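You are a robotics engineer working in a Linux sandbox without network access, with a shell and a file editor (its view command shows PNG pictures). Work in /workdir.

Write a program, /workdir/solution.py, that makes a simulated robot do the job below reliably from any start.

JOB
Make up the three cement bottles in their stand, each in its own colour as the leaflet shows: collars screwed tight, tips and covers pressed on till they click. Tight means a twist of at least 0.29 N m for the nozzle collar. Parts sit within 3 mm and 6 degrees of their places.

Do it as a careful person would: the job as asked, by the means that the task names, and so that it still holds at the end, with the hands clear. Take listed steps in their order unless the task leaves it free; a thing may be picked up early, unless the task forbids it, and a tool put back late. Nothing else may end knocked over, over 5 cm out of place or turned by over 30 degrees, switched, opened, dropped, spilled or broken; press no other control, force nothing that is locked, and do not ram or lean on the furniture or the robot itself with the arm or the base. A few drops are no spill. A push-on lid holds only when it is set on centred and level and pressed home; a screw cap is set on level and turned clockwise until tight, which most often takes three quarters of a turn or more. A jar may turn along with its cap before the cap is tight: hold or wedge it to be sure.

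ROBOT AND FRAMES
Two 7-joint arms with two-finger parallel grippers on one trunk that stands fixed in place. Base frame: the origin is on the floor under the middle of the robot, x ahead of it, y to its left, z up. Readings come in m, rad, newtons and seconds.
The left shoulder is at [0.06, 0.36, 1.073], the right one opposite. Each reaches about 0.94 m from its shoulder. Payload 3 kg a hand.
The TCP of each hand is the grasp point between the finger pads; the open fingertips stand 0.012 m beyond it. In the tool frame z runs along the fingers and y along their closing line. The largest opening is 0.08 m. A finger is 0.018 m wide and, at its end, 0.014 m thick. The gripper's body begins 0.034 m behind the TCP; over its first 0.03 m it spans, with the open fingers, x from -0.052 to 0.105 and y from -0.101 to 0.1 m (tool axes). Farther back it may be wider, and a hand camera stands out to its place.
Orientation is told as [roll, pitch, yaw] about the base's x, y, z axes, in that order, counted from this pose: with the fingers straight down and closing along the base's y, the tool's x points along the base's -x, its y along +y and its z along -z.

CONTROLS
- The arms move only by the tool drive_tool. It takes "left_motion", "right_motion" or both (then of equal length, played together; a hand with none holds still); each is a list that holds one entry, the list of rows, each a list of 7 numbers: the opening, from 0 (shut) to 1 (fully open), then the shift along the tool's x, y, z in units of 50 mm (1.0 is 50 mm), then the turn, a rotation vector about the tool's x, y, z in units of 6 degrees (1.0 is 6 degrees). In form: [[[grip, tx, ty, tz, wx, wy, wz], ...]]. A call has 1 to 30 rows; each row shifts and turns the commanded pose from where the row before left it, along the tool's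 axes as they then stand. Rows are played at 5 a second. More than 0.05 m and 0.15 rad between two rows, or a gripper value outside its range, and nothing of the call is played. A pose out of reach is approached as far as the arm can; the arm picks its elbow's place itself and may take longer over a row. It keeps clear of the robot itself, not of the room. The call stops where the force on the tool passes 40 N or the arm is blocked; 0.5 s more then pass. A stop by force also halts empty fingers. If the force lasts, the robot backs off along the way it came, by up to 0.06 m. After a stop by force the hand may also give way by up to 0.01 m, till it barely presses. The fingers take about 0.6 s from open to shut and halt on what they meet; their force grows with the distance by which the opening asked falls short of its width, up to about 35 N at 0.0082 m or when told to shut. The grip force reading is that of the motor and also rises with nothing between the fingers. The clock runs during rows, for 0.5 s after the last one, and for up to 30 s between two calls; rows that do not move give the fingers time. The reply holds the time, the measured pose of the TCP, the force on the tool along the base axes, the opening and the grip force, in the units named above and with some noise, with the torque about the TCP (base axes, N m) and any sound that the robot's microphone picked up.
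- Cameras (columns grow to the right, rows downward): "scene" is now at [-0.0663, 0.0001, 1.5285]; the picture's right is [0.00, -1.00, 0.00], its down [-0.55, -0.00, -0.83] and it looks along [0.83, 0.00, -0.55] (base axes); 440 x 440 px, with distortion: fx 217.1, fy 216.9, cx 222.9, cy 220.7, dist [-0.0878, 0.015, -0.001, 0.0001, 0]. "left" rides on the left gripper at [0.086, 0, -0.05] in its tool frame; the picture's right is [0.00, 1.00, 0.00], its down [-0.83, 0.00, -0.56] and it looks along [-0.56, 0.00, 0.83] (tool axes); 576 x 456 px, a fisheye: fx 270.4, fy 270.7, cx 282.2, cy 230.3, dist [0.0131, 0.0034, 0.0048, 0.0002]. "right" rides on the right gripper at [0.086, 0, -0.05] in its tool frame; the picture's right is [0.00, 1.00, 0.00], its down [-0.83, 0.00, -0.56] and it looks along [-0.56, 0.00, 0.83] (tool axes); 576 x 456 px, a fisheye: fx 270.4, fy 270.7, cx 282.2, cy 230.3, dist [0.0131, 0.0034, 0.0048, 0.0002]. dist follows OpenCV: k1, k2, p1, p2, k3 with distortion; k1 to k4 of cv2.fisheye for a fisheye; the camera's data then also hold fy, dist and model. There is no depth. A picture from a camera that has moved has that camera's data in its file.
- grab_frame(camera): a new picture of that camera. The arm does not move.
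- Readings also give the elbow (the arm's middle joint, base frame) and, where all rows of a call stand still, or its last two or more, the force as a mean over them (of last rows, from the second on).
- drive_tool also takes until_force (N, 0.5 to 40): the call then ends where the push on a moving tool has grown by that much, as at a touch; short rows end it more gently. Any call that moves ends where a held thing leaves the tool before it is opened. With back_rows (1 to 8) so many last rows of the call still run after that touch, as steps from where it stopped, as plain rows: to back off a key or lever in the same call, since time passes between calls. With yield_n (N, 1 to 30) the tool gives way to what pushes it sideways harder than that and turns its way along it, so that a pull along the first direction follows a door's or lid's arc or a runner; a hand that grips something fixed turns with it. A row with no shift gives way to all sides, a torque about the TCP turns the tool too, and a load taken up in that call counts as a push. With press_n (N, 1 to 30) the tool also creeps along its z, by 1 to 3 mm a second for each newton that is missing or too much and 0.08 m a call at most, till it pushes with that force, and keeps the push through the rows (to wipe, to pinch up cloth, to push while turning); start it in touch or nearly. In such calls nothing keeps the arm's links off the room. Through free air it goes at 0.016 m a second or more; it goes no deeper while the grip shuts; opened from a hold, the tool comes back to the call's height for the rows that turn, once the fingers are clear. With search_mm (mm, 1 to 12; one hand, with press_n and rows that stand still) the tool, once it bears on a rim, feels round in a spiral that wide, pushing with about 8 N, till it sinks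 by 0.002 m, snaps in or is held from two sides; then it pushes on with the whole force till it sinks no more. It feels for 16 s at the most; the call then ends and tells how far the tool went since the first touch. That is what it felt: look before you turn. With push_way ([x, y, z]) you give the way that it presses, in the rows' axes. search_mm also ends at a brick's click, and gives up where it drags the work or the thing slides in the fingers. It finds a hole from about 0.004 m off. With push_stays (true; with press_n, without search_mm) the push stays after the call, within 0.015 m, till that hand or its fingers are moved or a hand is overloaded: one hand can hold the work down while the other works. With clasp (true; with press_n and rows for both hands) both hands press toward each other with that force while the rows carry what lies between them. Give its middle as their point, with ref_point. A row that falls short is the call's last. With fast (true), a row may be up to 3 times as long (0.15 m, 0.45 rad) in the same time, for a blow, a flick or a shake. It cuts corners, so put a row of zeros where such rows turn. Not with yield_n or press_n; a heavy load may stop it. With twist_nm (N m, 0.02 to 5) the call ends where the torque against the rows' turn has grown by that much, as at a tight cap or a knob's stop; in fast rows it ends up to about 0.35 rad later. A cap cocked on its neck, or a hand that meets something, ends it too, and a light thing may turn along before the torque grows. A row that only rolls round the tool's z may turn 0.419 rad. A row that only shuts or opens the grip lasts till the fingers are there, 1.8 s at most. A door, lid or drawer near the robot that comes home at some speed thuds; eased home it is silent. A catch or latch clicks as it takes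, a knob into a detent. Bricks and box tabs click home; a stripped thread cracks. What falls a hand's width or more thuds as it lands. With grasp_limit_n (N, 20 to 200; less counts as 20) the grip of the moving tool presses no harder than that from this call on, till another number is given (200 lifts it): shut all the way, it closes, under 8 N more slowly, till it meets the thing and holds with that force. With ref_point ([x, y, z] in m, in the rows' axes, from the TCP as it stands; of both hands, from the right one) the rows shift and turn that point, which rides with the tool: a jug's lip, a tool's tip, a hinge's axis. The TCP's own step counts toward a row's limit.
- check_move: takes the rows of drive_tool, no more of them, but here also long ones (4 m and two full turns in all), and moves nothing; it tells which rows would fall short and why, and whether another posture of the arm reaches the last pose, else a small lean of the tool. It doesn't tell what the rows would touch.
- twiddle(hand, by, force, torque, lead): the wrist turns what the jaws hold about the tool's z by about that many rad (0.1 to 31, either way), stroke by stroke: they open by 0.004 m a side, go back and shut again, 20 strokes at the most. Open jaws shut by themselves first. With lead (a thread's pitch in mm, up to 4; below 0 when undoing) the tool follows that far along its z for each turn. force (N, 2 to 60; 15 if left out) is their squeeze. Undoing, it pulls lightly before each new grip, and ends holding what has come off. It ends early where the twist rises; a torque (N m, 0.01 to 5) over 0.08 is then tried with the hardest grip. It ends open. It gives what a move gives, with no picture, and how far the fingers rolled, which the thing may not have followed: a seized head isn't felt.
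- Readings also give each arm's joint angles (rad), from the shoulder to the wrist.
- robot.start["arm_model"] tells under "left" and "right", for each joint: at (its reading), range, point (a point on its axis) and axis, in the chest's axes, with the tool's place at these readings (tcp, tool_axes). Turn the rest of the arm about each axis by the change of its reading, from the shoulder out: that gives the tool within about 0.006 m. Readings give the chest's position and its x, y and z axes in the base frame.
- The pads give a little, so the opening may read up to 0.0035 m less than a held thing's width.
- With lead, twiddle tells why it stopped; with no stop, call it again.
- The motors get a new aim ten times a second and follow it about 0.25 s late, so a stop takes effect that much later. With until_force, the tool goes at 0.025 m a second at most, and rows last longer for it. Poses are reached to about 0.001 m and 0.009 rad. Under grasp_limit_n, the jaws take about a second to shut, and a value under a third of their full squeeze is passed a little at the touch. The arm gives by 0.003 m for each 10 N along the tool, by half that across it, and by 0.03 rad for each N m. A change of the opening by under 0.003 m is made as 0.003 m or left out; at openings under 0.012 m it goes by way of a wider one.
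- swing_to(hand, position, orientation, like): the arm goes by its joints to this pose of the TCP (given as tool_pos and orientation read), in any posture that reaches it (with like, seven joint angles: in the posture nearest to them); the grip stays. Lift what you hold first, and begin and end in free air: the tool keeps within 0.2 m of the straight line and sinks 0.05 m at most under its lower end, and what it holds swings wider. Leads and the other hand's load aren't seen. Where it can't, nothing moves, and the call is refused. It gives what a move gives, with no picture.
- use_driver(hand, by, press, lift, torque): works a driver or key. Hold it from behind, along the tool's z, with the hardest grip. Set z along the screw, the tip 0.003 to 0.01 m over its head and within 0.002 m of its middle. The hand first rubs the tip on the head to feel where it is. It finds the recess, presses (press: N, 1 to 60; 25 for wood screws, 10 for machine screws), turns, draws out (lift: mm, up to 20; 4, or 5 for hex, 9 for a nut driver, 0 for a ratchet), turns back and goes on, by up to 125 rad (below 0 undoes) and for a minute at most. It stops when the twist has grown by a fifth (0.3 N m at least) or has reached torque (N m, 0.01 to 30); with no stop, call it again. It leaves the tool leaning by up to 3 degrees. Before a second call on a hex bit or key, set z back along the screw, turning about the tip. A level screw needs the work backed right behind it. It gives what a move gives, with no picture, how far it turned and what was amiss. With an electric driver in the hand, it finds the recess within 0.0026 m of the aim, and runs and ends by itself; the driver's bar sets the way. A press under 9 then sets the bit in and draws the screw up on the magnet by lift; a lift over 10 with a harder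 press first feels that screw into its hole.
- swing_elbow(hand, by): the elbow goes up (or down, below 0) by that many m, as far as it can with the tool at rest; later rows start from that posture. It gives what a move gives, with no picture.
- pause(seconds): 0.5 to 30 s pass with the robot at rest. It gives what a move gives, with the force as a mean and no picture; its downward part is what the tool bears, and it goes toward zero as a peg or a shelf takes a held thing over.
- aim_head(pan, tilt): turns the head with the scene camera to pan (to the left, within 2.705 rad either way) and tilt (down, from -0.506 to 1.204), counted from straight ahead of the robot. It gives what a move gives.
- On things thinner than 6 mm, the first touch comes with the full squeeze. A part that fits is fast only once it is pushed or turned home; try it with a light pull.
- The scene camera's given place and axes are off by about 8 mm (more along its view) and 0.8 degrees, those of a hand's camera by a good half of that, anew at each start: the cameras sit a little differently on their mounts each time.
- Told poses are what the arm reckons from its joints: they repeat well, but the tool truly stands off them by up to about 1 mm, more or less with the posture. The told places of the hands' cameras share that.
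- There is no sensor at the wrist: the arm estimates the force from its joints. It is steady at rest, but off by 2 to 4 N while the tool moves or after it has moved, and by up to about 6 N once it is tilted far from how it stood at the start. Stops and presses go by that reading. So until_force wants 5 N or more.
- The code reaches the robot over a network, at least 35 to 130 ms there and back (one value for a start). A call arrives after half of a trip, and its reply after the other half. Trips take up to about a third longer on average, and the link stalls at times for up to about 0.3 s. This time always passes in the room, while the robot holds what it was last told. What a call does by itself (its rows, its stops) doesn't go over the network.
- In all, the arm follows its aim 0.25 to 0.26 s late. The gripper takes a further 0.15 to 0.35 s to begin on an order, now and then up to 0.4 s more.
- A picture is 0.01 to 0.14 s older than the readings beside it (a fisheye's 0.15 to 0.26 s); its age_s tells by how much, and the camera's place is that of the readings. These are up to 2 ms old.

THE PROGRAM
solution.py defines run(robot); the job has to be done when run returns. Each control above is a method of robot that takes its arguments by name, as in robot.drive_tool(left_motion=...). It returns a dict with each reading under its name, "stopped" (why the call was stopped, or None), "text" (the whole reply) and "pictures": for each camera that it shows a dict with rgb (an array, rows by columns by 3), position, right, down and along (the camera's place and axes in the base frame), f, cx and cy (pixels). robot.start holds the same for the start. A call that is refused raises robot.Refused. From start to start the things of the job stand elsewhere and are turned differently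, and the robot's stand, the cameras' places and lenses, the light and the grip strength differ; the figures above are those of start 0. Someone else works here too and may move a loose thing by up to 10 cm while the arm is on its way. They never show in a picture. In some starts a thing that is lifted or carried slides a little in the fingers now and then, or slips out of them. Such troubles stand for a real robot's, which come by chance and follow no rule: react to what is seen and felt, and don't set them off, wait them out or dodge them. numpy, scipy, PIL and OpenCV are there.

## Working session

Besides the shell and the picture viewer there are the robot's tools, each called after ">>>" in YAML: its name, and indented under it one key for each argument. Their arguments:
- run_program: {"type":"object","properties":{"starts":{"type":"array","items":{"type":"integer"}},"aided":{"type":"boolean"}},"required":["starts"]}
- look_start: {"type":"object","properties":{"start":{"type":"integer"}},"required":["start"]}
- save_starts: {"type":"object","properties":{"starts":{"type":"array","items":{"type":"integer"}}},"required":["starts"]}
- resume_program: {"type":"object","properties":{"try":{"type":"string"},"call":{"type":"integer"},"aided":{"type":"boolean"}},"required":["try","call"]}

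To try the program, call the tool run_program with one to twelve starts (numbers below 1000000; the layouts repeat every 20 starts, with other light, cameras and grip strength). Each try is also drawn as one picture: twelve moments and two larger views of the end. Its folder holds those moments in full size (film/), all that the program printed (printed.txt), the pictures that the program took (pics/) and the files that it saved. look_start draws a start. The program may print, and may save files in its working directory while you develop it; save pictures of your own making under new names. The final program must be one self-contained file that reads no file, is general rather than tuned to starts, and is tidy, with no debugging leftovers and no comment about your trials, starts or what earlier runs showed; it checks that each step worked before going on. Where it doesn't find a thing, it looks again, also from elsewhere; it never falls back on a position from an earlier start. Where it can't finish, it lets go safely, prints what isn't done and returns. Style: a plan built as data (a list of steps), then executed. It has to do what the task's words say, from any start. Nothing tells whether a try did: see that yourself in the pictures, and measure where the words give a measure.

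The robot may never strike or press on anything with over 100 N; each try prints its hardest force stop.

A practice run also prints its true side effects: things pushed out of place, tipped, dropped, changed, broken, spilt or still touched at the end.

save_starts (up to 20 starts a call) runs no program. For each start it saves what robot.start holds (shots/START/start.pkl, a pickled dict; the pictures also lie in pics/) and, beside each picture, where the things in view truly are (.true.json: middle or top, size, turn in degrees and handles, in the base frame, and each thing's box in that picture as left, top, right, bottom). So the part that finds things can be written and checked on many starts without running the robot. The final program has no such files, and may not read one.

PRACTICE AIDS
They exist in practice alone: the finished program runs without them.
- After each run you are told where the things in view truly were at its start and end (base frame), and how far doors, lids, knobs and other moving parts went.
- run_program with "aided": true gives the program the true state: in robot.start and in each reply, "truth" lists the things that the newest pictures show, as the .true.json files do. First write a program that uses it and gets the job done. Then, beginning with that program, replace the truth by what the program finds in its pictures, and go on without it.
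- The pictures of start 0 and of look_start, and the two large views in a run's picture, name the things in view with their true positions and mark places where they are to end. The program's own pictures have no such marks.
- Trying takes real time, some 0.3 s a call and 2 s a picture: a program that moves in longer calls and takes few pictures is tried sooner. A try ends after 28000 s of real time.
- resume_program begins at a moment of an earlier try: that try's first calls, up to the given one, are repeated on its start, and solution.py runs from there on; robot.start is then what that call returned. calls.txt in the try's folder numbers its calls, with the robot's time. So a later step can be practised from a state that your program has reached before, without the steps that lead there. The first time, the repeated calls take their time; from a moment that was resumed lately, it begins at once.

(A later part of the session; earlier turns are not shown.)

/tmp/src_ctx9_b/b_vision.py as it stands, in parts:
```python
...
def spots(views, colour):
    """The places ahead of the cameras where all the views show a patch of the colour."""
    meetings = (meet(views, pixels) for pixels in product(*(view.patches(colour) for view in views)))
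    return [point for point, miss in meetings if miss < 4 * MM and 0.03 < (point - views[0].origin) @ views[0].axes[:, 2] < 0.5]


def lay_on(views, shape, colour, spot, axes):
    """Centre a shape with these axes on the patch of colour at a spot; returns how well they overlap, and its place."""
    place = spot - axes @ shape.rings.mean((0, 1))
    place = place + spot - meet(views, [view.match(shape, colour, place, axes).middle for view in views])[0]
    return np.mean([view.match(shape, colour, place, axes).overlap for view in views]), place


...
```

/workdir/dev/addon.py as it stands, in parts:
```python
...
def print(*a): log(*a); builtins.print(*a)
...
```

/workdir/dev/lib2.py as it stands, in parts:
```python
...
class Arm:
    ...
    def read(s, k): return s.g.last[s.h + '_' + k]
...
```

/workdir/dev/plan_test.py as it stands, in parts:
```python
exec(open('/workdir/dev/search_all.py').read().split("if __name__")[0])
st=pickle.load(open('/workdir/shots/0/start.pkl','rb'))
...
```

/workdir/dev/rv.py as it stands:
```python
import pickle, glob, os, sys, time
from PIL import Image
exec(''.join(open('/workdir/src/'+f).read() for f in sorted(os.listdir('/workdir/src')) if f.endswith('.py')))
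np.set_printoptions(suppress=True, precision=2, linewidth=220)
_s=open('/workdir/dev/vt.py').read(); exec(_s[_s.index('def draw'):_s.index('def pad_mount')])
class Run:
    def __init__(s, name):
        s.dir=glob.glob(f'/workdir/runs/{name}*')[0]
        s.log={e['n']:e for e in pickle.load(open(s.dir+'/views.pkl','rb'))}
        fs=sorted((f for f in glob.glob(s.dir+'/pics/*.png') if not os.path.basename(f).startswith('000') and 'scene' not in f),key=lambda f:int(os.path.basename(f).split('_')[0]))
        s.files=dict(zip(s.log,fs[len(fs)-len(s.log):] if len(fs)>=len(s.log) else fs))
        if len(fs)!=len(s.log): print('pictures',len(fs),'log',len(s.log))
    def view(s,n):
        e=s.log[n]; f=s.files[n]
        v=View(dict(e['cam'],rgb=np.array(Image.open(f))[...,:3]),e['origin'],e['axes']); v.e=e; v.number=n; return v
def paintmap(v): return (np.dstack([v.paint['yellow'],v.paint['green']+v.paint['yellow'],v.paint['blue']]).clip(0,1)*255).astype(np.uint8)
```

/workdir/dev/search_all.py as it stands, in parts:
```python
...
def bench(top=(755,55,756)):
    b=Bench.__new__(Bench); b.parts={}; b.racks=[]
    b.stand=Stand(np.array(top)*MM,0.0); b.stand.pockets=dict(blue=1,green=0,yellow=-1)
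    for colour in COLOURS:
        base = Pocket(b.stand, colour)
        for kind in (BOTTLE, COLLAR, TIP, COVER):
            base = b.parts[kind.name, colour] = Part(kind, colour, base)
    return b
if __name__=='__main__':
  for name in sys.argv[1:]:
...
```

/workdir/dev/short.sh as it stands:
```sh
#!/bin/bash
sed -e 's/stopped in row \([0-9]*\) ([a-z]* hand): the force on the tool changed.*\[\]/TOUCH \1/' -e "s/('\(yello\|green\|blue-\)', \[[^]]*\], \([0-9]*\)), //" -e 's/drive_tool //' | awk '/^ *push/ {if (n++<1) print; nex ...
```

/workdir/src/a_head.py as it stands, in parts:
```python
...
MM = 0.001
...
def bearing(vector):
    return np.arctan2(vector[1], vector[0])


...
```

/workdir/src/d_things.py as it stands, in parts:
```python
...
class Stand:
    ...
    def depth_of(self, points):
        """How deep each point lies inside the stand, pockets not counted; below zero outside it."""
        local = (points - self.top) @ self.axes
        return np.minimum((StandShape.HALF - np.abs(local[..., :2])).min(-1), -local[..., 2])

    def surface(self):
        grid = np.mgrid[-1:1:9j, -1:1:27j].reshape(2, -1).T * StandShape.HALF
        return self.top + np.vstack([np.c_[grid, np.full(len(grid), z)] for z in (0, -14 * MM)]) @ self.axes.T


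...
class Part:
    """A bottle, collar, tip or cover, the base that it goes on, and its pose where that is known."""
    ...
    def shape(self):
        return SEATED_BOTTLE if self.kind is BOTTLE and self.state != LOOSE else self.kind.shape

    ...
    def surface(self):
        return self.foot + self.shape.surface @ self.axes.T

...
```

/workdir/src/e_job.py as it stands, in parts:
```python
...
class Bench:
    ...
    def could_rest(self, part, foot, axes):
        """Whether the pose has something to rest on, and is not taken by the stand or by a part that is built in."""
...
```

>>> resume_program:
  try: "047_start1166"
  call: 60
  aided: true

```text
start 1166: the program ran to its end; ended at 254 s after 140 calls; force stops 0; side effects: none; picture: runs/048_start1166/film.png
truly, at the start (base frame, m): blue-banded bottle middle [0.72, 0.385, 0.766], turned -90.0 degrees; green-banded bottle middle [0.81, 0.33, 0.766], turned -90.0 degrees; yellow-banded bottle middle [0.81, 0.435, 0.766], turned -90.0 degrees; nozzle collar middle [0.83, -0.305, 0.743], turned -90.0 degrees; dispensing tip middle [0.75, -0.235, 0.752], turned -90.0 degrees; tip cover middle [0.68, -0.285, 0.75], turned -90.0 degrees; nozzle collar middle [0.83, -0.185, 0.743], turned -90.0 degrees; dispensing tip middle [0.75, -0.285, 0.752], turned -90.0 degrees; tip cover middle [0.68, -0.235, 0.75], turned -90.0 degrees; nozzle collar middle [0.83, -0.245, 0.743], turned -90.0 degrees; dispensing tip middle [0.75, -0.185, 0.752], turned -90.0 degrees; tip cover middle [0.68, -0.185, 0.75], turned -90.0 degrees; bottle stand middle [0.755, 0.055, 0.742], turned -90.0 degrees; cement bottle board middle [0.75, 0.055, 0.73], turned -90.0 degrees
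truly, at the end (base frame, m): blue-banded bottle middle [0.754, 0.129, 0.772], turned -26.0 degrees; green-banded bottle middle [0.81, 0.33, 0.766], turned -90.0 degrees; yellow-banded bottle middle [0.81, 0.435, 0.766], turned -90.0 degrees; nozzle collar middle [0.83, -0.305, 0.743], turned -90.0 degrees; dispensing tip middle [0.75, -0.235, 0.752], turned -90.0 degrees; tip cover middle [0.68, -0.285, 0.75], turned -90.0 degrees; nozzle collar middle [0.83, -0.185, 0.743], turned -90.0 degrees; dispensing tip middle [0.75, -0.285, 0.752], turned -90.0 degrees; tip cover middle [0.68, -0.235, 0.75], turned -90.0 degrees; nozzle collar middle [0.83, -0.245, 0.743], turned -90.0 degrees; dispensing tip middle [0.75, -0.185, 0.752], turned -90.0 degrees; tip cover middle [0.68, -0.185, 0.75], turned -90.0 degrees; bottle stand middle [0.755, 0.055, 0.742], turned -90.0 degrees; cement bottle board middle [0.75, 0.055, 0.73], turned -90.0 degrees; leaflet middle [1.051, 0.183, 0.853], turned -95.0 degrees
```

```bash
cd /workdir; d=$(ls -d runs/048*); grep -v -E 'found (.* (collar|tip|cover))' $d/log.txt | dev/short.sh | head -50
```

```text
== #0 t=77 real 105 cpu 1: find the stand and the parts
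   #12 stand ok [756.1  53.1 756.6] yaw 0.1 m 0.98 [([0.755, 0.055, 0.742], -90.0)]
   #24 search cpu 5.1
   #35 search cpu 3.7
      found green bottle [811.7 328.8 729.9] iou 0.86 err [ 1.7 -1.2  1.9] tilt 0.0/0 yaw -90.0
      found yellow bottle [809.9 433.3 731.1] iou 0.89 err [-0.1 -1.7  3.1] tilt 0.0/0 yaw -90.0
   #48 search cpu 2.5
      not found blue bottle [([0.742, 0.183, 0.769], 37, -102.0), ([0.81, 0.33, 0.766], 0, -90.0), ([0.81, 0.435, 0.766], 0, -90.0)]
   #61 search cpu 3.8
      not found blue bottle [([0.742, 0.183, 0.769], 37, -102.0), ([0.81, 0.33, 0.766], 0, -90.0), ([0.81, 0.435, 0.766], 0, -90.0)]
   #73 search cpu 1.7
      not found blue bottle [([0.742, 0.183, 0.769], 37, -102.0), ([0.81, 0.33, 0.766], 0, -90.0), ([0.81, 0.435, 0.766], 0, -90.0)]
   #84 search cpu 1.7
      found blue bottle [751.1 214.6 743.1] iou 0.80 err [ 2.2  1.3 -4.1] tilt 55.0/37 yaw -102.0
== #84 t=190 real 285 cpu 24: stand the blue bottle in its pocket
   #93 examine blue bottle True [742.2 181.7 769.8] dir -106 err [ 0.2 -1.3  0.8] tilt 36.8/37 yaw -102.0
   grasp blue bottle left cost 0.50 yaw -91 lean 37 cam 0.58 bend 0.66 open 62 askew 0.00 cpu 0.7
   #119 stand ok [754.8  53.8 756.1] yaw 0.0 m 0.88 [([0.755, 0.055, 0.742], -90.0)]
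   #119 load False d [ 0.1 -1.1  0.6] rot [ 1.3 -0.4  0. ] m 0.75 sh 0.99 w 41.5 | prior err [-0.6 -1.2  0.8] tilt 0.2/2 yaw -27.0 | fit err [-1.  -1.3  0.2] tilt 1.6/2 yaw -27.0
   #128 TOUCH 6
   #128 release blue bottle at [754.8 128.4 782.6] yaw -15 lean 0 w 41.4 bend 0.83 q [0.3, 1.0, 0.1, 1.4, -0.1, 0.8, 0.1] err [ 0.  -0.6  1.5] tilt 0.6/1 yaw -26.0
   #140 blue bottle ok [754.5 128.9 734.6] moved 1.2 m 0.69 sh 0.93 err [ 0.2 -0.4  0.6] tilt 0.7/0 yaw -26.0
== #140 t=254 real 385 cpu 28: stand the green bottle in its pocket
```

```bash
cd /workdir; cat > /tmp/lean1.py <<'E'
exec(open('/workdir/dev/search_all.py').read().split("if __name__")[0])
r=Run(sys.argv[1]); ns=sorted(r.log); b=bench(); p=b.parts['bottle',sys.argv[2]]
for n in map(int,sys.argv[3:]):
    i=ns.index(n); views=[r.view(ns[i-1]),r.view(n)]
    for spot in spots(views,p.colour):
        if spot[1]<0.1 or spot[0]>0.9: continue
        g=sorted(((*lay_on(views,p.shape,p.colour,spot,a),a) for a in Part.POSES),key=lambda x:-x[0])[:4]
        print(n,np.round(spot/MM),[(round(s,2),int(np.degrees(np.arccos(a[2,2]))+.5),int(np.degrees(bearing(a[:,2]))),b.could_rest(p,f,a),int(b.stand.depth_of(f+p.shape.surface@a.T).max()/MM)) for s,f,a in g])
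E
python3 /tmp/lean1.py 048 blue 24 35 48 61 73 84 | sed 's/np\.[a-zA-Z0-9]*(\([^)]*\))/\1/g; s/np\.//g'
```

```text
35 [721. 132. 744.] [(0.53, 55, 0, False_, 21), (0.5, 28, 36, False_, 19), (0.49, 90, -19, False_, 19), (0.47, 28, 72, False_, 21)]
35 [737. 189. 774.] [(0.63, 55, -102, False_, 5), (0.61, 55, -128, True_, 3), (0.61, 55, -77, True_, 0), (0.6, 28, -108, True_, 1)]
48 [790. 180. 666.] [(0.44, 55, 0, False, 7), (0.39, 28, -36, False, 5), (0.37, 28, 0, False, 8), (0.34, 55, 25, False, 18)]
48 [693. 107. 774.] [(0.37, 28, -72, True_, -7), (0.37, 28, -36, False, -10), (0.36, 90, 19, False_, -9), (0.34, 90, -160, False_, -5)]
48 [739. 195. 752.] [(0.46, 28, -72, True_, -2), (0.4, 28, -36, True_, -2), (0.38, 55, 0, False_, -7), (0.37, 90, -160, True_, 0)]
61 [723. 129. 741.] [(0.54, 55, 0, False_, 24), (0.53, 28, 0, False_, 21), (0.51, 90, 180, False_, 23), (0.5, 90, 0, False_, 22)]
61 [581. 118. 907.] [(0.16, 90, -60, False_, -129), (0.11, 90, -80, False_, -125), (0.1, 55, -77, False, -121), (0.08, 55, -51, False, -131)]
61 [578. 128. 913.] [(0.09, 90, 119, False_, -133), (0.07, 55, -77, False, -123), (0.07, 55, -102, False, -116), (0.06, 28, -72, False, -122)]
61 [733. 190. 768.] [(0.6, 55, -51, True_, 0), (0.59, 55, -77, True_, 1), (0.53, 90, -40, True_, -1), (0.52, 28, -108, True_, -2)]
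61 [582. 129. 914.] [(0.07, 28, -108, False, -119), (0.07, 55, -77, False, -121), (0.06, 55, -102, False, -116), (0.06, 90, -100, False_, -132)]
61 [696. 165. 885.] [(0.09, 90, -120, False_, -101), (0.09, 55, 128, False, -94), (0.09, 90, 59, False_, -101), (0.08, 90, 80, True_, -101)]
61 [703. 164. 886.] [(0.11, 90, -120, False_, -102), (0.11, 90, -140, False_, -101), (0.1, 90, 59, False_, -102), (0.1, 55, 154, False, -104)]
84 [742. 190. 769.] [(0.8, 55, -102, True_, 2), (0.76, 28, -108, True_, 3), (0.73, 55, -77, False_, 5), (0.64, 90, -80, True_, 1)]
```

```bash
cd /workdir && ls && wc -l src/* && grep -n "lean" src/*.py | head -50
```

```text
build.sh
dev
pics
runs
shots
solution.py
src
start0
   53 src/a_head.py
  298 src/b_vision.py
  252 src/c_arm.py
  146 src/d_things.py
  660 src/e_job.py
 1409 total
src/a_head.py:44:def leans(axes):
src/b_vision.py:249:        now, lean = place + frame @ state[:3], turn(frame @ state[3:6]) @ axes
src/b_vision.py:252:            points, normals, coloured = shape.outline((view.origin - now) @ lean)
src/b_vision.py:253:            levers, normals = points @ lean.T, normals @ lean.T
src/c_arm.py:98:        """A pose as seven numbers that can be blended: place, lean and a yaw within the wrist's range."""
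src/c_arm.py:99:        lean = swing(-UP, axes[:, 2])
src/c_arm.py:100:        twist = bearing(-turn(-lean) @ axes[:, 0]) - self.middle_yaw(place)
src/c_arm.py:101:        return np.r_[place, lean, self.middle_yaw(place) + (twist + np.pi) % (2 * np.pi) - np.pi]
src/d_things.py:3:# grip: height of the pads on the part; tilt: the hand's preferred lean; sway: how far it may swing in the fingers;
src/d_things.py:81:    POSES = [np.eye(3)] + [turn(UP * 2 * np.pi * n / count) @ turn([0, np.radians(lean), 0])
src/d_things.py:82:                           for lean, count in ((90, 18), (55, 14), (28, 10)) for n in range(count)]
src/d_things.py:97:    def lean(self):
src/d_things.py:102:        return self.lean < 0.15
src/d_things.py:130:        """Like measure, for a part that lies or leans: either end may be its top, and its slope is in doubt."""
src/e_job.py:119:        """The likeliest pose of a part at a spot, standing, lying or leaning."""
src/e_job.py:125:                likelihood = 0.03 * axes[2, 2] - 0.08 * leans(axes) - 0.15 * known_elsewhere
src/e_job.py:139:        if leans(axes) and length(self.obstacles(foot, self.board, part)[:, None] - points[::3]).min() > 12 * MM:
src/e_job.py:193:        lean = swing(FINGERS_DOWN @ grip[1], UP)
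src/e_job.py:195:            lean = lean - unit(lean) * np.clip(length(lean) - self.STEEPEST, 0, self.SLANT)
src/e_job.py:201:            axes = frame @ turn(UP * yaw) @ turn(lean) @ FINGERS_DOWN
src/e_job.py:419:        if length(part.foot - seat) > tolerance or part.lean > (0.07 if part.kind is BOTTLE else 0.1):
src/e_job.py:421:            raise Trouble(f'the {part} sits {length(part.foot - seat) / MM:.1f} mm and {np.degrees(part.lean):.0f} degrees off')
src/e_job.py:551:        """Aim that far below a pose, leaning against the way that the arm gives; returns how far below it the hand is."""
```

```bash
cd /workdir && cat src/d_things.py
```

```text
# ---------------------------------------------------------------- things

# grip: height of the pads on the part; tilt: the hand's preferred lean; sway: how far it may swing in the fingers;
# mouth, seat: height of the part's foot on its base where it first meets it and where it comes to rest;
# slack: how far each finger moves away to let it go.
Kind = namedtuple('Kind', 'name shape grip tilt sway mouth seat slack', defaults=[4 * MM])
BOTTLE_PROFILE = [(0, 18.5), (2.5, 21), (52, 21), (56.7, 19.9), (60.8, 17.4), (63.5, 12), (64.5, 9), (74, 9), (76, 8.3)]
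COLLAR_PROFILE = [(0, 12.7), (0.4, 13), (11.5, 13), (13, 12.4), (15.5, 5.7), (23.7, 5.5), (23.8, 2.7), (29.5, 2.4)]
SEATED_BOTTLE = Lathe(BOTTLE_PROFILE, band=(30, 48), sunk=25)
BOTTLE = Kind('bottle', Lathe(BOTTLE_PROFILE, band=(30, 48)), 43 * MM, 0.0, 0.15, 22 * MM, 0.0, 12 * MM)
COLLAR = Kind('collar', Lathe(COLLAR_PROFILE), 10.5 * MM, 0.25, 0.001, 76 * MM, 74 * MM)
TIP = Kind('tip', Lathe([(0, 5.8), (11, 5.8), (11.1, 3.7), (32.8, 1.0)]), 11.5 * MM, 0.4, 0.001, 30 * MM, 24 * MM)
COVER = Kind('cover', Lathe([(0, 6.3), (24, 6.35), (26, 6.0), (28, 2.7)]), 12.5 * MM, 0.4, 0.001, 33 * MM, 11 * MM)
COLLAR_HOME = 66 * MM
LOOSE, ON_BASE, RUN_DOWN, TIGHT = range(4)


class Stand:
    """The stand: the middle of its top, its axes, and which pocket each colour's label marks."""

    def __init__(self, top, yaw):
        self.top, self.axes = top, turn(UP * yaw)
        self.pockets, self.empty = {}, {-1, 0, 1}

    @classmethod
    def find(cls, views):
        """The stand, if a grey patch in the views has its outline and its three labels."""
        shape = StandShape(())
        for spot in spots(views, 'grey'):
            yaws = np.radians(np.arange(-60, 61, 3))
            guesses = [(*lay_on(views, shape, 'grey', spot, turn(UP * yaw)), yaw) for yaw in yaws]
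            share, top, yaw = max(guesses, key=lambda guess: guess[0])
            stand = cls(top, yaw)
            if share > 0.5 and stand.measure(views, 0.7) and stand.read_labels(views):
                return stand
        return None

    def read_labels(self, views):
        label = np.mgrid[-34:-34:1j, -32:32:33j, -24:-4:9j].reshape(3, -1).T * MM
        for colour in COLOURS:
            shares = [painted(views, colour, self.top + (label + [0, index * StandShape.PITCH, 0]) @ self.axes.T)
                      for index in (-1, 0, 1)]
            if max(shares) > 0.02:
                self.pockets[colour] = int(np.argmax(shares)) - 1
        return len(set(self.pockets.values())) == 3

    def measure(self, views, needed=0.45):
        """Correct the pose by the views; returns whether they show the stand there."""
        top, axes, matched = fit(views, [StandShape(self.empty)], None, self.top, self.axes,
                                 [5 * MM] * 3 + [1e-5, 1e-5, 0.05])
        if matched > needed:
            self.top, self.axes = top, axes
        return matched > needed

    def depth_of(self, points):
        """How deep each point lies inside the stand, pockets not counted; below zero outside it."""
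        local = (points - self.top) @ self.axes
        return np.minimum((StandShape.HALF - np.abs(local[..., :2])).min(-1), -local[..., 2])

    def surface(self):
        grid = np.mgrid[-1:1:9j, -1:1:27j].reshape(2, -1).T * StandShape.HALF
        return self.top + np.vstack([np.c_[grid, np.full(len(grid), z)] for z in (0, -14 * MM)]) @ self.axes.T


class Pocket:
    def __init__(self, stand, colour):
        self.stand, self.colour, self.index = stand, colour, stand.pockets[colour]

    def __str__(self):
        return f'{self.colour} pocket'

    def at(self, height):
        return self.stand.top + self.stand.axes @ [0, self.index * StandShape.PITCH, height - StandShape.DEPTH]

    def measure(self, views):
        return self.stand.measure(views)


class Part:
    """A bottle, collar, tip or cover, the base that it goes on, and its pose where that is known."""
    POSES = [np.eye(3)] + [turn(UP * 2 * np.pi * n / count) @ turn([0, np.radians(lean), 0])
                           for lean, count in ((90, 18), (55, 14), (28, 10)) for n in range(count)]

    def __init__(self, kind, colour, base):
        self.kind, self.colour, self.base = kind, colour, base
        self.foot, self.axes, self.lost_near = None, np.eye(3), None
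        self.state, self.tried = LOOSE, []

    def __str__(self):
        return f'{self.colour} {self.kind.name}'

    @property
    def shape(self):
        return SEATED_BOTTLE if self.kind is BOTTLE and self.state != LOOSE else self.kind.shape

    @property
    def lean(self):
        return length(swing(UP, self.axes[:, 2]))

    @property
    def stands(self):
        return self.lean < 0.15

    @property
    def middle(self):
        return self.at(self.shape.height / 2)

    def at(self, height):
        return self.foot + self.axes[:, 2] * height

    def surface(self):
        return self.foot + self.shape.surface @ self.axes.T

    def lose(self, near):
        self.foot, self.lost_near, self.state = None, near, LOOSE

    def shown(self, views, foot, axes):
        return np.mean([view.match(self.shape, self.colour, foot, axes).shown for view in views])

    def measure(self, views, reach=10 * MM, needed=0.35):
        """Correct the pose by the views; returns whether they show the part there."""
        foot, axes, matched = fit(views, [self.shape], self.colour, self.foot, self.axes, [5 * MM] * 3 + [0.1] * 3,
                                  reach=reach)
        seen = matched > needed and self.shown(views, foot, axes) > 0.55
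        if seen:
            self.foot, self.axes = foot, axes
        return seen

    def examine(self, views):
        """Like measure, for a part that lies or leans: either end may be its top, and its slope is in doubt."""
        fits = []
        for end, slope in product((0.0, np.pi), (0.0, 0.3, -0.3)):
            axes = axes_along(axes_along(self.axes[:, 2]) @ turn([0, end + slope, 0])[:, 2])
            foot = self.middle - axes[:, 2] * self.shape.height / 2
            foot, axes, matched = fit(views, [self.shape], self.colour, foot, axes, [5 * MM] * 3 + [0.2] * 3)
            overlap = np.mean([view.match(self.shape, self.colour, foot, axes).overlap for view in views])
            fits.append((matched + overlap, foot, axes))
        score, foot, axes = max(fits, key=lambda found: found[0])
        if score > 1.0:
            middle = foot + axes[:, 2] * self.shape.height / 2
            self.axes = axes_along(unit(axes[:, 2] * [1, 1, abs(axes[2, 2]) > 0.2]))
            self.foot = middle - self.axes[:, 2] * self.shape.height / 2
        return score > 1.0
```

```bash
cd /workdir && sed -n 1,330p src/e_job.py
```

```text
# ---------------------------------------------------------------- the bench: looking and getting about

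Stance = namedtuple('Stance', 'cost hand place axes opening')
Guess = namedtuple('Guess', 'share part foot axes')


class Bench:
    """What is known of the bench, and the ways to look at it and to move over it."""
    RACK = np.r_[np.mgrid[-74:74:38j, -12:12:7j, 8:8:1j].reshape(3, -1).T, [(x, 0, 14) for x in (-50, 0, 50)]] * MM

    def __init__(self, robot):
        self.link = Link(robot)
        self.left, self.right = self.hands = Hand(self.link, 'left'), Hand(self.link, 'right')
        self.stand, self.parts, self.racks, self.resting_places = None, {}, [], []

    @property
    def board(self):
        return self.stand.top[2] - StandShape.HEIGHT

    def obstacles(self, near, above, *without):
        """Points on the things near a place that stand above some height."""
        things = [self.stand] + [part for part in self.parts.values() if part.foot is not None and part not in without]
        points = np.vstack([thing.surface() for thing in things] + self.racks)
        return np.vstack([points[(length((points - near)[:, :2]) < 0.22) & (points[:, 2] > above)], near + 10 * UP])

    def room(self, hand, place, axes):
        """The free distance round the hand and its load in that pose."""
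        boxes = hand.boxes(hand.reading('width'))
        return min(gap(boxes, place, axes, self.obstacles(place, self.board)), lowest(boxes, place, axes) - self.board)

    def travel(self, hand, place, axes):
        """Up, across and down, just high enough for the hand and its load to pass over everything."""
        start, start_axes = hand.aim, hand.aim_axes
        needed = min(12 * MM, self.room(hand, start, start_axes), self.room(hand, place, axes)) - 1 * MM
        for height in max(start[2], place[2]) + np.arange(20) * 10 * MM:
            ends = [np.r_[end[:2], height] for end in (start, place)]
            if all(self.room(hand, *pose) > needed for pose in hand.path(ends[0], start_axes, ends[1], axes, 15 * MM)):
                break
        if height - start[2] > 5 * MM:
            hand.go(ends[0], start_axes, 20 * MM)
        hand.cruise(ends[1] if height - place[2] > 5 * MM else place, axes)
        if height - place[2] > 5 * MM:
            hand.go(place, axes, 20 * MM)

    def park(self, hand):
        place = np.array([0.52, self.stand.top[1] + 0.41 * hand.sign, self.board + 0.24])
        if hand.is_level:
            hand.go(hand.aim + hand.aim_axes[:, 2] * (0.58 - hand.aim[0]))
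            hand.go(np.r_[hand.aim[:2], place[2] + 0.03])
            hand.swing_to(place + 0.03 * UP, FINGERS_DOWN, [0.0, 0.3, 0.0, 1.9, 0.0, 1.0, 0.0])
        elif length(hand.place - place) > 0.05:
            self.travel(hand, place, FINGERS_DOWN)

    def make_way_for(self, hand):
        for other in self.hands:
            if other is not hand or other.is_level:
                self.park(other)

    def look_both_sides(self, hand, place, axes, back=45 * MM, aside=25 * MM):
        """Two views of what lies at the fingers in that pose, from a little way back."""
        views = []
        for side in sorted((-aside, aside), key=lambda side: length(place + axes[:, 1] * side - hand.place)):
            post = hand.within_reach(place + axes @ [0, side, -back], axes)
            while self.room(hand, post, axes) < 8 * MM:
                post = post + 5 * MM * UP
            self.travel(hand, post, axes)
            views.append(hand.look())
        return views

    def find_stand(self):
        for x, hand, y in product((0.6, 0.68, 0.5), self.hands, (0.14, 0.34)):
            views = []
            for side in (0.05, -0.05):
                hand.go(np.array([x, (y + side) * hand.sign, 1.0]), FINGERS_DOWN)
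                views.append(hand.look())
            stand = Stand.find(views)
            if stand:
                return stand
            hand.go(np.array([0.52, 0.36 * hand.sign, 1.0]), FINGERS_DOWN)
        raise Trouble('the stand is not to be seen')

    def follow_stand(self):
        """Find the stand anew, and move what is built up in it along."""
        for hand in self.hands:
            self.park(hand)
        stand, found = self.stand, self.find_stand()
        spin = found.axes @ stand.axes.T
        for part in self.parts.values():
            if part.state != LOOSE:
                part.foot, part.axes = found.top + spin @ (part.foot - stand.top), spin @ part.axes
        stand.top, stand.axes = found.top, found.axes

    def note_rack(self, kind):
        """Note the rack with three pegs under a row of parts."""
        feet = np.array([part.foot for part in self.parts.values() if part.kind is kind and part.foot is not None])
        if len(feet) == 3:
            row = np.linalg.svd(feet - feet.mean(0))[2][0]
            self.racks.append(np.r_[feet.mean(0)[:2], self.board] + self.RACK @ turn(UP * bearing(row)).T)

    def search(self, views, parts):
        """Tell which part each patch of colour looks most like, and give lost parts the pose of their best patch."""
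        built = [part for part in self.parts.values() if part.state != LOOSE]
        for colour in {part.colour for part in parts}:
            rivals = [part for part in self.parts.values() if part.colour == colour and part.state == LOOSE]
            places = [spot for spot in spots(views, colour) if -10 * MM < spot[2] - self.board < 0.14
                      and all(length(part.surface() - spot).min() > 6 * MM for part in built)]
            guesses = [max((self.guess(views, part, spot) for part in rivals), key=lambda guess: guess.share)
                       for spot in places]
            for share, part, foot, axes in sorted(guesses, key=lambda guess: -guess.share):
                if share > 0.56 and part in parts and part.foot is None:
                    part.foot, part.axes = foot, axes
        for part in parts:
            if part.foot is None and part.base in built:
                seat = part.base.at(part.kind.seat)
                if all(view.frames(seat) for view in views) and part.shown(views, seat, np.eye(3)) > 0.8:
                    part.foot, part.axes = seat, np.eye(3)

    def guess(self, views, part, spot):
        """The likeliest pose of a part at a spot, standing, lying or leaning."""
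        guesses = [Guess(0.0, part, spot, np.eye(3))]
        known_elsewhere = part.foot is not None and length(part.middle - spot) > 20 * MM
        for axes in Part.POSES[:None if spot[2] - self.board < 75 * MM else 1]:
            share, foot = lay_on(views, part.shape, part.colour, spot, axes)
            if share > 0.5 and self.could_rest(part, foot, axes):
                likelihood = 0.03 * axes[2, 2] - 0.08 * leans(axes) - 0.15 * known_elsewhere
                guesses.append(Guess(share + likelihood, part, foot, axes))
        return max(guesses, key=lambda guess: guess.share)

    def could_rest(self, part, foot, axes):
        """Whether the pose has something to rest on, and is not taken by the stand or by a part that is built in."""
        middle = foot + axes[:, 2] * part.shape.height / 2
        for other in self.parts.values():
            if other.state != LOOSE and other is not part.base and length(other.middle - middle) < 12 * MM:
                return False
        points = foot + part.shape.surface @ axes.T
        pockets = np.array([Pocket(self.stand, colour).at(6 * MM) for colour in COLOURS])
        if part.kind is BOTTLE and axes[2, 2] > 0.8 and length(pockets - foot).min() < 20 * MM:
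            return True
        if leans(axes) and length(self.obstacles(foot, self.board, part)[:, None] - points[::3]).min() > 12 * MM:
            return False
        depths, height = self.stand.depth_of(points), points[:, 2].min() - self.board
        over_stand = self.stand.depth_of(np.r_[middle[:2], self.board]) > -10 * MM
        return depths.max() < 4 * MM and -14 * MM < height < (0.13 if over_stand else 22 * MM)

    def survey(self, parts):
        """Look over the bench from one place after another till all these parts are found."""
        row = [self.stand.top + [0, y, 0] for y in (-0.3, 0.3, -0.1, 0.1)]
        targets = [part.lost_near for part in parts if part.lost_near is not None] + row
        for (nearer, yaw), target in product(((0.12, 0.0), (0.04, 0.9), (0.04, -0.9), (0.2, 0.0)), targets):
            lost = [part for part in parts if part.foot is None]
            if not lost:
                return
            hand = min((hand for hand in self.hands if not hand.load), key=lambda hand: length(hand.shoulder - target))
            self.make_way_for(hand)
            hand.jaws(hand.OPEN)
            place = np.r_[target[0] - nearer, target[1], self.board + 0.17]
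            self.search(self.look_both_sides(hand, place, tool_axes(yaw, 0.1), 0.0, 40 * MM), lost)

    def notice_changes(self, views):
        """Follow loose parts that the views show to be no longer where they were."""
        for part in self.parts.values():
            if part.state == LOOSE and part.foot is not None and all(view.frames(part.foot) for view in views):
                if part.shown(views, part.foot, part.axes) < 0.2:
                    before, part.foot = part.foot, None
                    self.search(views, [part])
                    if part.foot is None:
                        part.foot = before


# ---------------------------------------------------------------- handling parts

class Handler(Bench):
    """Picking parts up and putting them down."""
    YAWS = np.arange(24) * np.pi / 12
    TILTS, LYING_TILTS = (0, 0.12, 0.25, 0.4, 0.6, -0.2, -0.4), (-1.08, -1.16)
    STEEPEST, SLANT = 0.93, 0.25

    @staticmethod
    def opening_for(part, slack):
        return round(2 * (part.shape.radius + slack), 3)

    @staticmethod
    def best(stances):
        possible = [stance for stance in stances if stance and stance.cost < np.inf]
        return min(possible, key=lambda stance: stance.cost, default=None)

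    def stance(self, hand, part, grip, goal, picking):
        """The best pose of a hand that has the part at the goal; grip and goal are each a foot and an axis."""
        foot, axis = goal
        frame = axes_along(axis) if axis[2] < 1 else np.eye(3)
        own = foot + part.shape.surface @ frame.T
        floor = own[:, 2].min() if picking else self.board
        lean = swing(FINGERS_DOWN @ grip[1], UP)
        if not picking and foot[2] < floor + 2 * MM:
            lean = lean - unit(lean) * np.clip(length(lean) - self.STEEPEST, 0, self.SLANT)
        opening = self.opening_for(part, 10 * MM if picking else part.kind.slack)
        boxes, shut = (hand.boxes(width, loaded=False) for width in (opening, 2 * part.shape.radius))
        others = self.obstacles(foot, floor + 4 * MM, part)
        stances = []
        for yaw in self.YAWS:
            axes = frame @ turn(UP * yaw) @ turn(lean) @ FINGERS_DOWN
            place = foot - axes @ grip[0]
            rise = max(0.0, floor + 1.2 * MM - lowest(boxes, place, axes))
            place = place + rise * UP
            strain, too_steep = hand.strain(place, axes), length(swing(axes[:, 2], -UP)) > self.STEEPEST + 0.01
            if strain == np.inf or too_steep or rise > (3 if axis[2] > 0.5 else 7.5) * MM:
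                continue
            if picking and (gap(boxes, place, axes, own) < 1.5 * MM or gap(shut, place, axes, others) < 3.5 * MM):
                continue
            room = min(gap(boxes, place + lift, axes, others) for lift in (0, 15 * MM * UP, -20 * MM * axes[:, 2]))
            if room > (2.5 if axis[2] > 0.5 else 6) * MM:
                stances.append(Stance(strain + max(0.0, 1.5 - room / (10 * MM)), hand, place, axes, opening))
        return self.best(stances)

    def stance_for(self, part, foot):
        """The best stance for taking a part with a grip that can then set it upright with its foot there."""
        height = part.kind.grip if part.stands else max(part.kind.grip, 11.5 * MM)
        start = (part.at(height) - UP * height, UP) if part.stands else (part.foot, part.axes[:, 2])
        stances = []
        for hand, tilt in product(self.hands, self.TILTS + self.LYING_TILTS * (not part.stands)):
            axis = tool_axes(0, tilt).T @ UP
            pick = self.stance(hand, part, (hand.PAD - axis * height, axis), start, True)
            put = pick and self.stance(hand, part, ((start[0] - pick.place) @ pick.axes, axis), (foot, UP), False)
            if put:
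                stances.append(pick._replace(cost=pick.cost + put.cost + 2 * abs(tilt - part.kind.tilt)))
        return self.best(stances)

    def stance_above(self, part):
        """The stance with the most room for taking a part with the fingers straight down, however it lies."""
        own, others, stances = part.surface(), self.obstacles(part.foot, self.board, part), []
        for hand, yaw, shift in product(self.hands, self.YAWS, np.arange(-8, 9, 2) * MM):
            axes = tool_axes(yaw)
            place = part.at(part.kind.grip - 2 * MM) + shift * axes[:, 0]
            local = (own - place) @ axes
            ends = local[:, 1].min(), local[:, 1].max()
            opening = round(ends[1] - ends[0] + 7 * MM, 3)
            place = place + np.mean(ends) * axes[:, 1]
            place[2] = max(place[2] + 12 * MM - min(0.75 * part.shape.radius, 10 * MM), own[:, 2].max() - 30 * MM)
            if opening <= hand.OPEN and hand.strain(place, axes) < np.inf:
                boxes = np.concatenate([hand.boxes(width) for width in (0, opening / 2, opening)])
                room = gap(boxes, place, axes, others[others[:, 2] > place[2] - 12 * MM])
                askew = abs(part.axes[:, 2] @ axes[:, 1])
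                cost = (hand.strain(place, axes) + max(0.0, 3 - room / (1.5 * MM)) + abs(shift) / (12 * MM)
                        + askew * (0.5 + 2 * np.sqrt(1 - min(askew, 1) ** 2))
                        + sum(abs(way @ axes[:, 1]) > 0.95 for way in part.tried))
                stances += [Stance(cost, hand, place, axes, opening)] * int(room > 0.5 * MM)
        return self.best(stances)

    def choose_grasp(self, part):
        """A stance for taking a part: to its base if that can be, else to stand it up, else to get it into the clear."""
        stance = (part.stands or not part.tried) and self.stance_for(part, part.base.at(part.kind.seat))
        if not stance and not part.tried:
            stance = self.stance_for(part, self.resting_place(part))
        stance = stance or self.stance_above(part)
        if not stance:
            part.lose(part.foot)
            raise Trouble(f'no hand can get at the {part}')
        return stance

    def resting_place(self, part):
        """The clearest place in front of the stand."""
        def merit(place):
            room = length(self.obstacles(place, self.board, part) - place).min()
            return min(room, 70 * MM) - 0.05 * length(place - self.stand.top)
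        return max((np.r_[place[:2], self.board] for place in self.resting_places), key=merit)

    def look_at_loose(self, part):
        """Take a close look at a loose part; returns the hand that did, if the part is about where it was expected."""
        expected = part.middle
        if part.stands:
            stance = self.choose_grasp(part)
        else:
            place = expected + 12 * MM * UP
            poses = [tool_axes(bearing(part.axes[:, 2]) + side) for side in (-np.pi / 2, np.pi / 2)]
            stance = self.best(Stance(hand.strain(hand.within_reach(place, axes), axes) + length(place - hand.shoulder),
                                      hand, place, axes, hand.OPEN) for hand, axes in product(self.hands, poses))
        if not stance:
            part.lose(expected)
            raise Trouble(f'no hand can get a close look at the {part}')
        self.make_way_for(stance.hand)
        stance.hand.jaws(stance.opening)
        views = self.look_both_sides(stance.hand, stance.place, stance.axes)
        if not (part.measure(views, needed=0.5) if part.stands else part.examine(views)):
            part.lose(expected)
            self.search(views, [part])
            return None
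        self.notice_changes(views)
        return stance.hand if length(part.middle - expected) < 15 * MM else None

    def pick(self, part):
        """Find a part, take it and lift it; returns the hand."""
        for _ in range(4):
            self.survey([part])
            if part.foot is None:
                raise Trouble(f'the {part} is nowhere to be seen')
            witness = self.look_at_loose(part)
            stance = witness and self.choose_grasp(part)
            if stance and (stance.hand is witness or not part.stands):
                self.grasp(part, stance)
                return stance.hand
        raise Trouble(f'the {part} is not where it was seen')

    def grasp(self, part, stance):
        _, hand, place, axes, opening = stance
        self.make_way_for(hand)
        hand.jaws(opening)
        self.travel(hand, place - 45 * MM * axes[:, 2], axes)
        hand.settle(place - 35 * MM * axes[:, 2], axes)
        if part.shown([hand.look()], part.foot, part.axes) < 0.35:
            raise Trouble(f'the {part} is not under the open fingers')
        part.tried.append(axes[:, 1])
        if not hand.go(place + 1 * MM * UP, axes, 4 * MM, until_force=8) or hand.place[2] - place[2] > 3.5 * MM:
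            raise Trouble(f'the hand met something on its way to the {part}')
        if not part.stands and part.shape.radius < 10 * MM:
            hand.go(place - 2.5 * MM * UP, step=1 * MM, until_force=6)
            place = np.r_[place[:2], hand.place[2] + 0.4 * MM]
        hand.settle(place, axes)
        hand.take(part)
        hand.go(hand.aim + 30 * MM * UP, step=6 * MM)
        part.tried.clear()

    def check_load(self, hand, view):
        """See whether the part has slid down or swung in the fingers, and allow for it."""
        part, (known, known_axes) = hand.load, hand.load_pose
        frame = turn(UP * bearing(hand.axes[:, 1]))
        foot, axes, _ = fit([view], [part.shape], part.colour, known, known_axes,
                            [0.5 * MM, part.kind.sway * 20 * MM, 3 * MM, part.kind.sway, 0.05, 0.05], frame)
        before, after = (view.match(part.shape, part.colour, *pose).overlap for pose in ((known, known_axes), (foot, axes)))
        if after > before - 0.01 and (length(foot - known) > 1.5 * MM or length(axes[:, 2] - known_axes[:, 2]) > 0.05):
            hand.load_foot, hand.load_axes = (foot - hand.place) @ hand.axes, hand.axes.T @ axes
```

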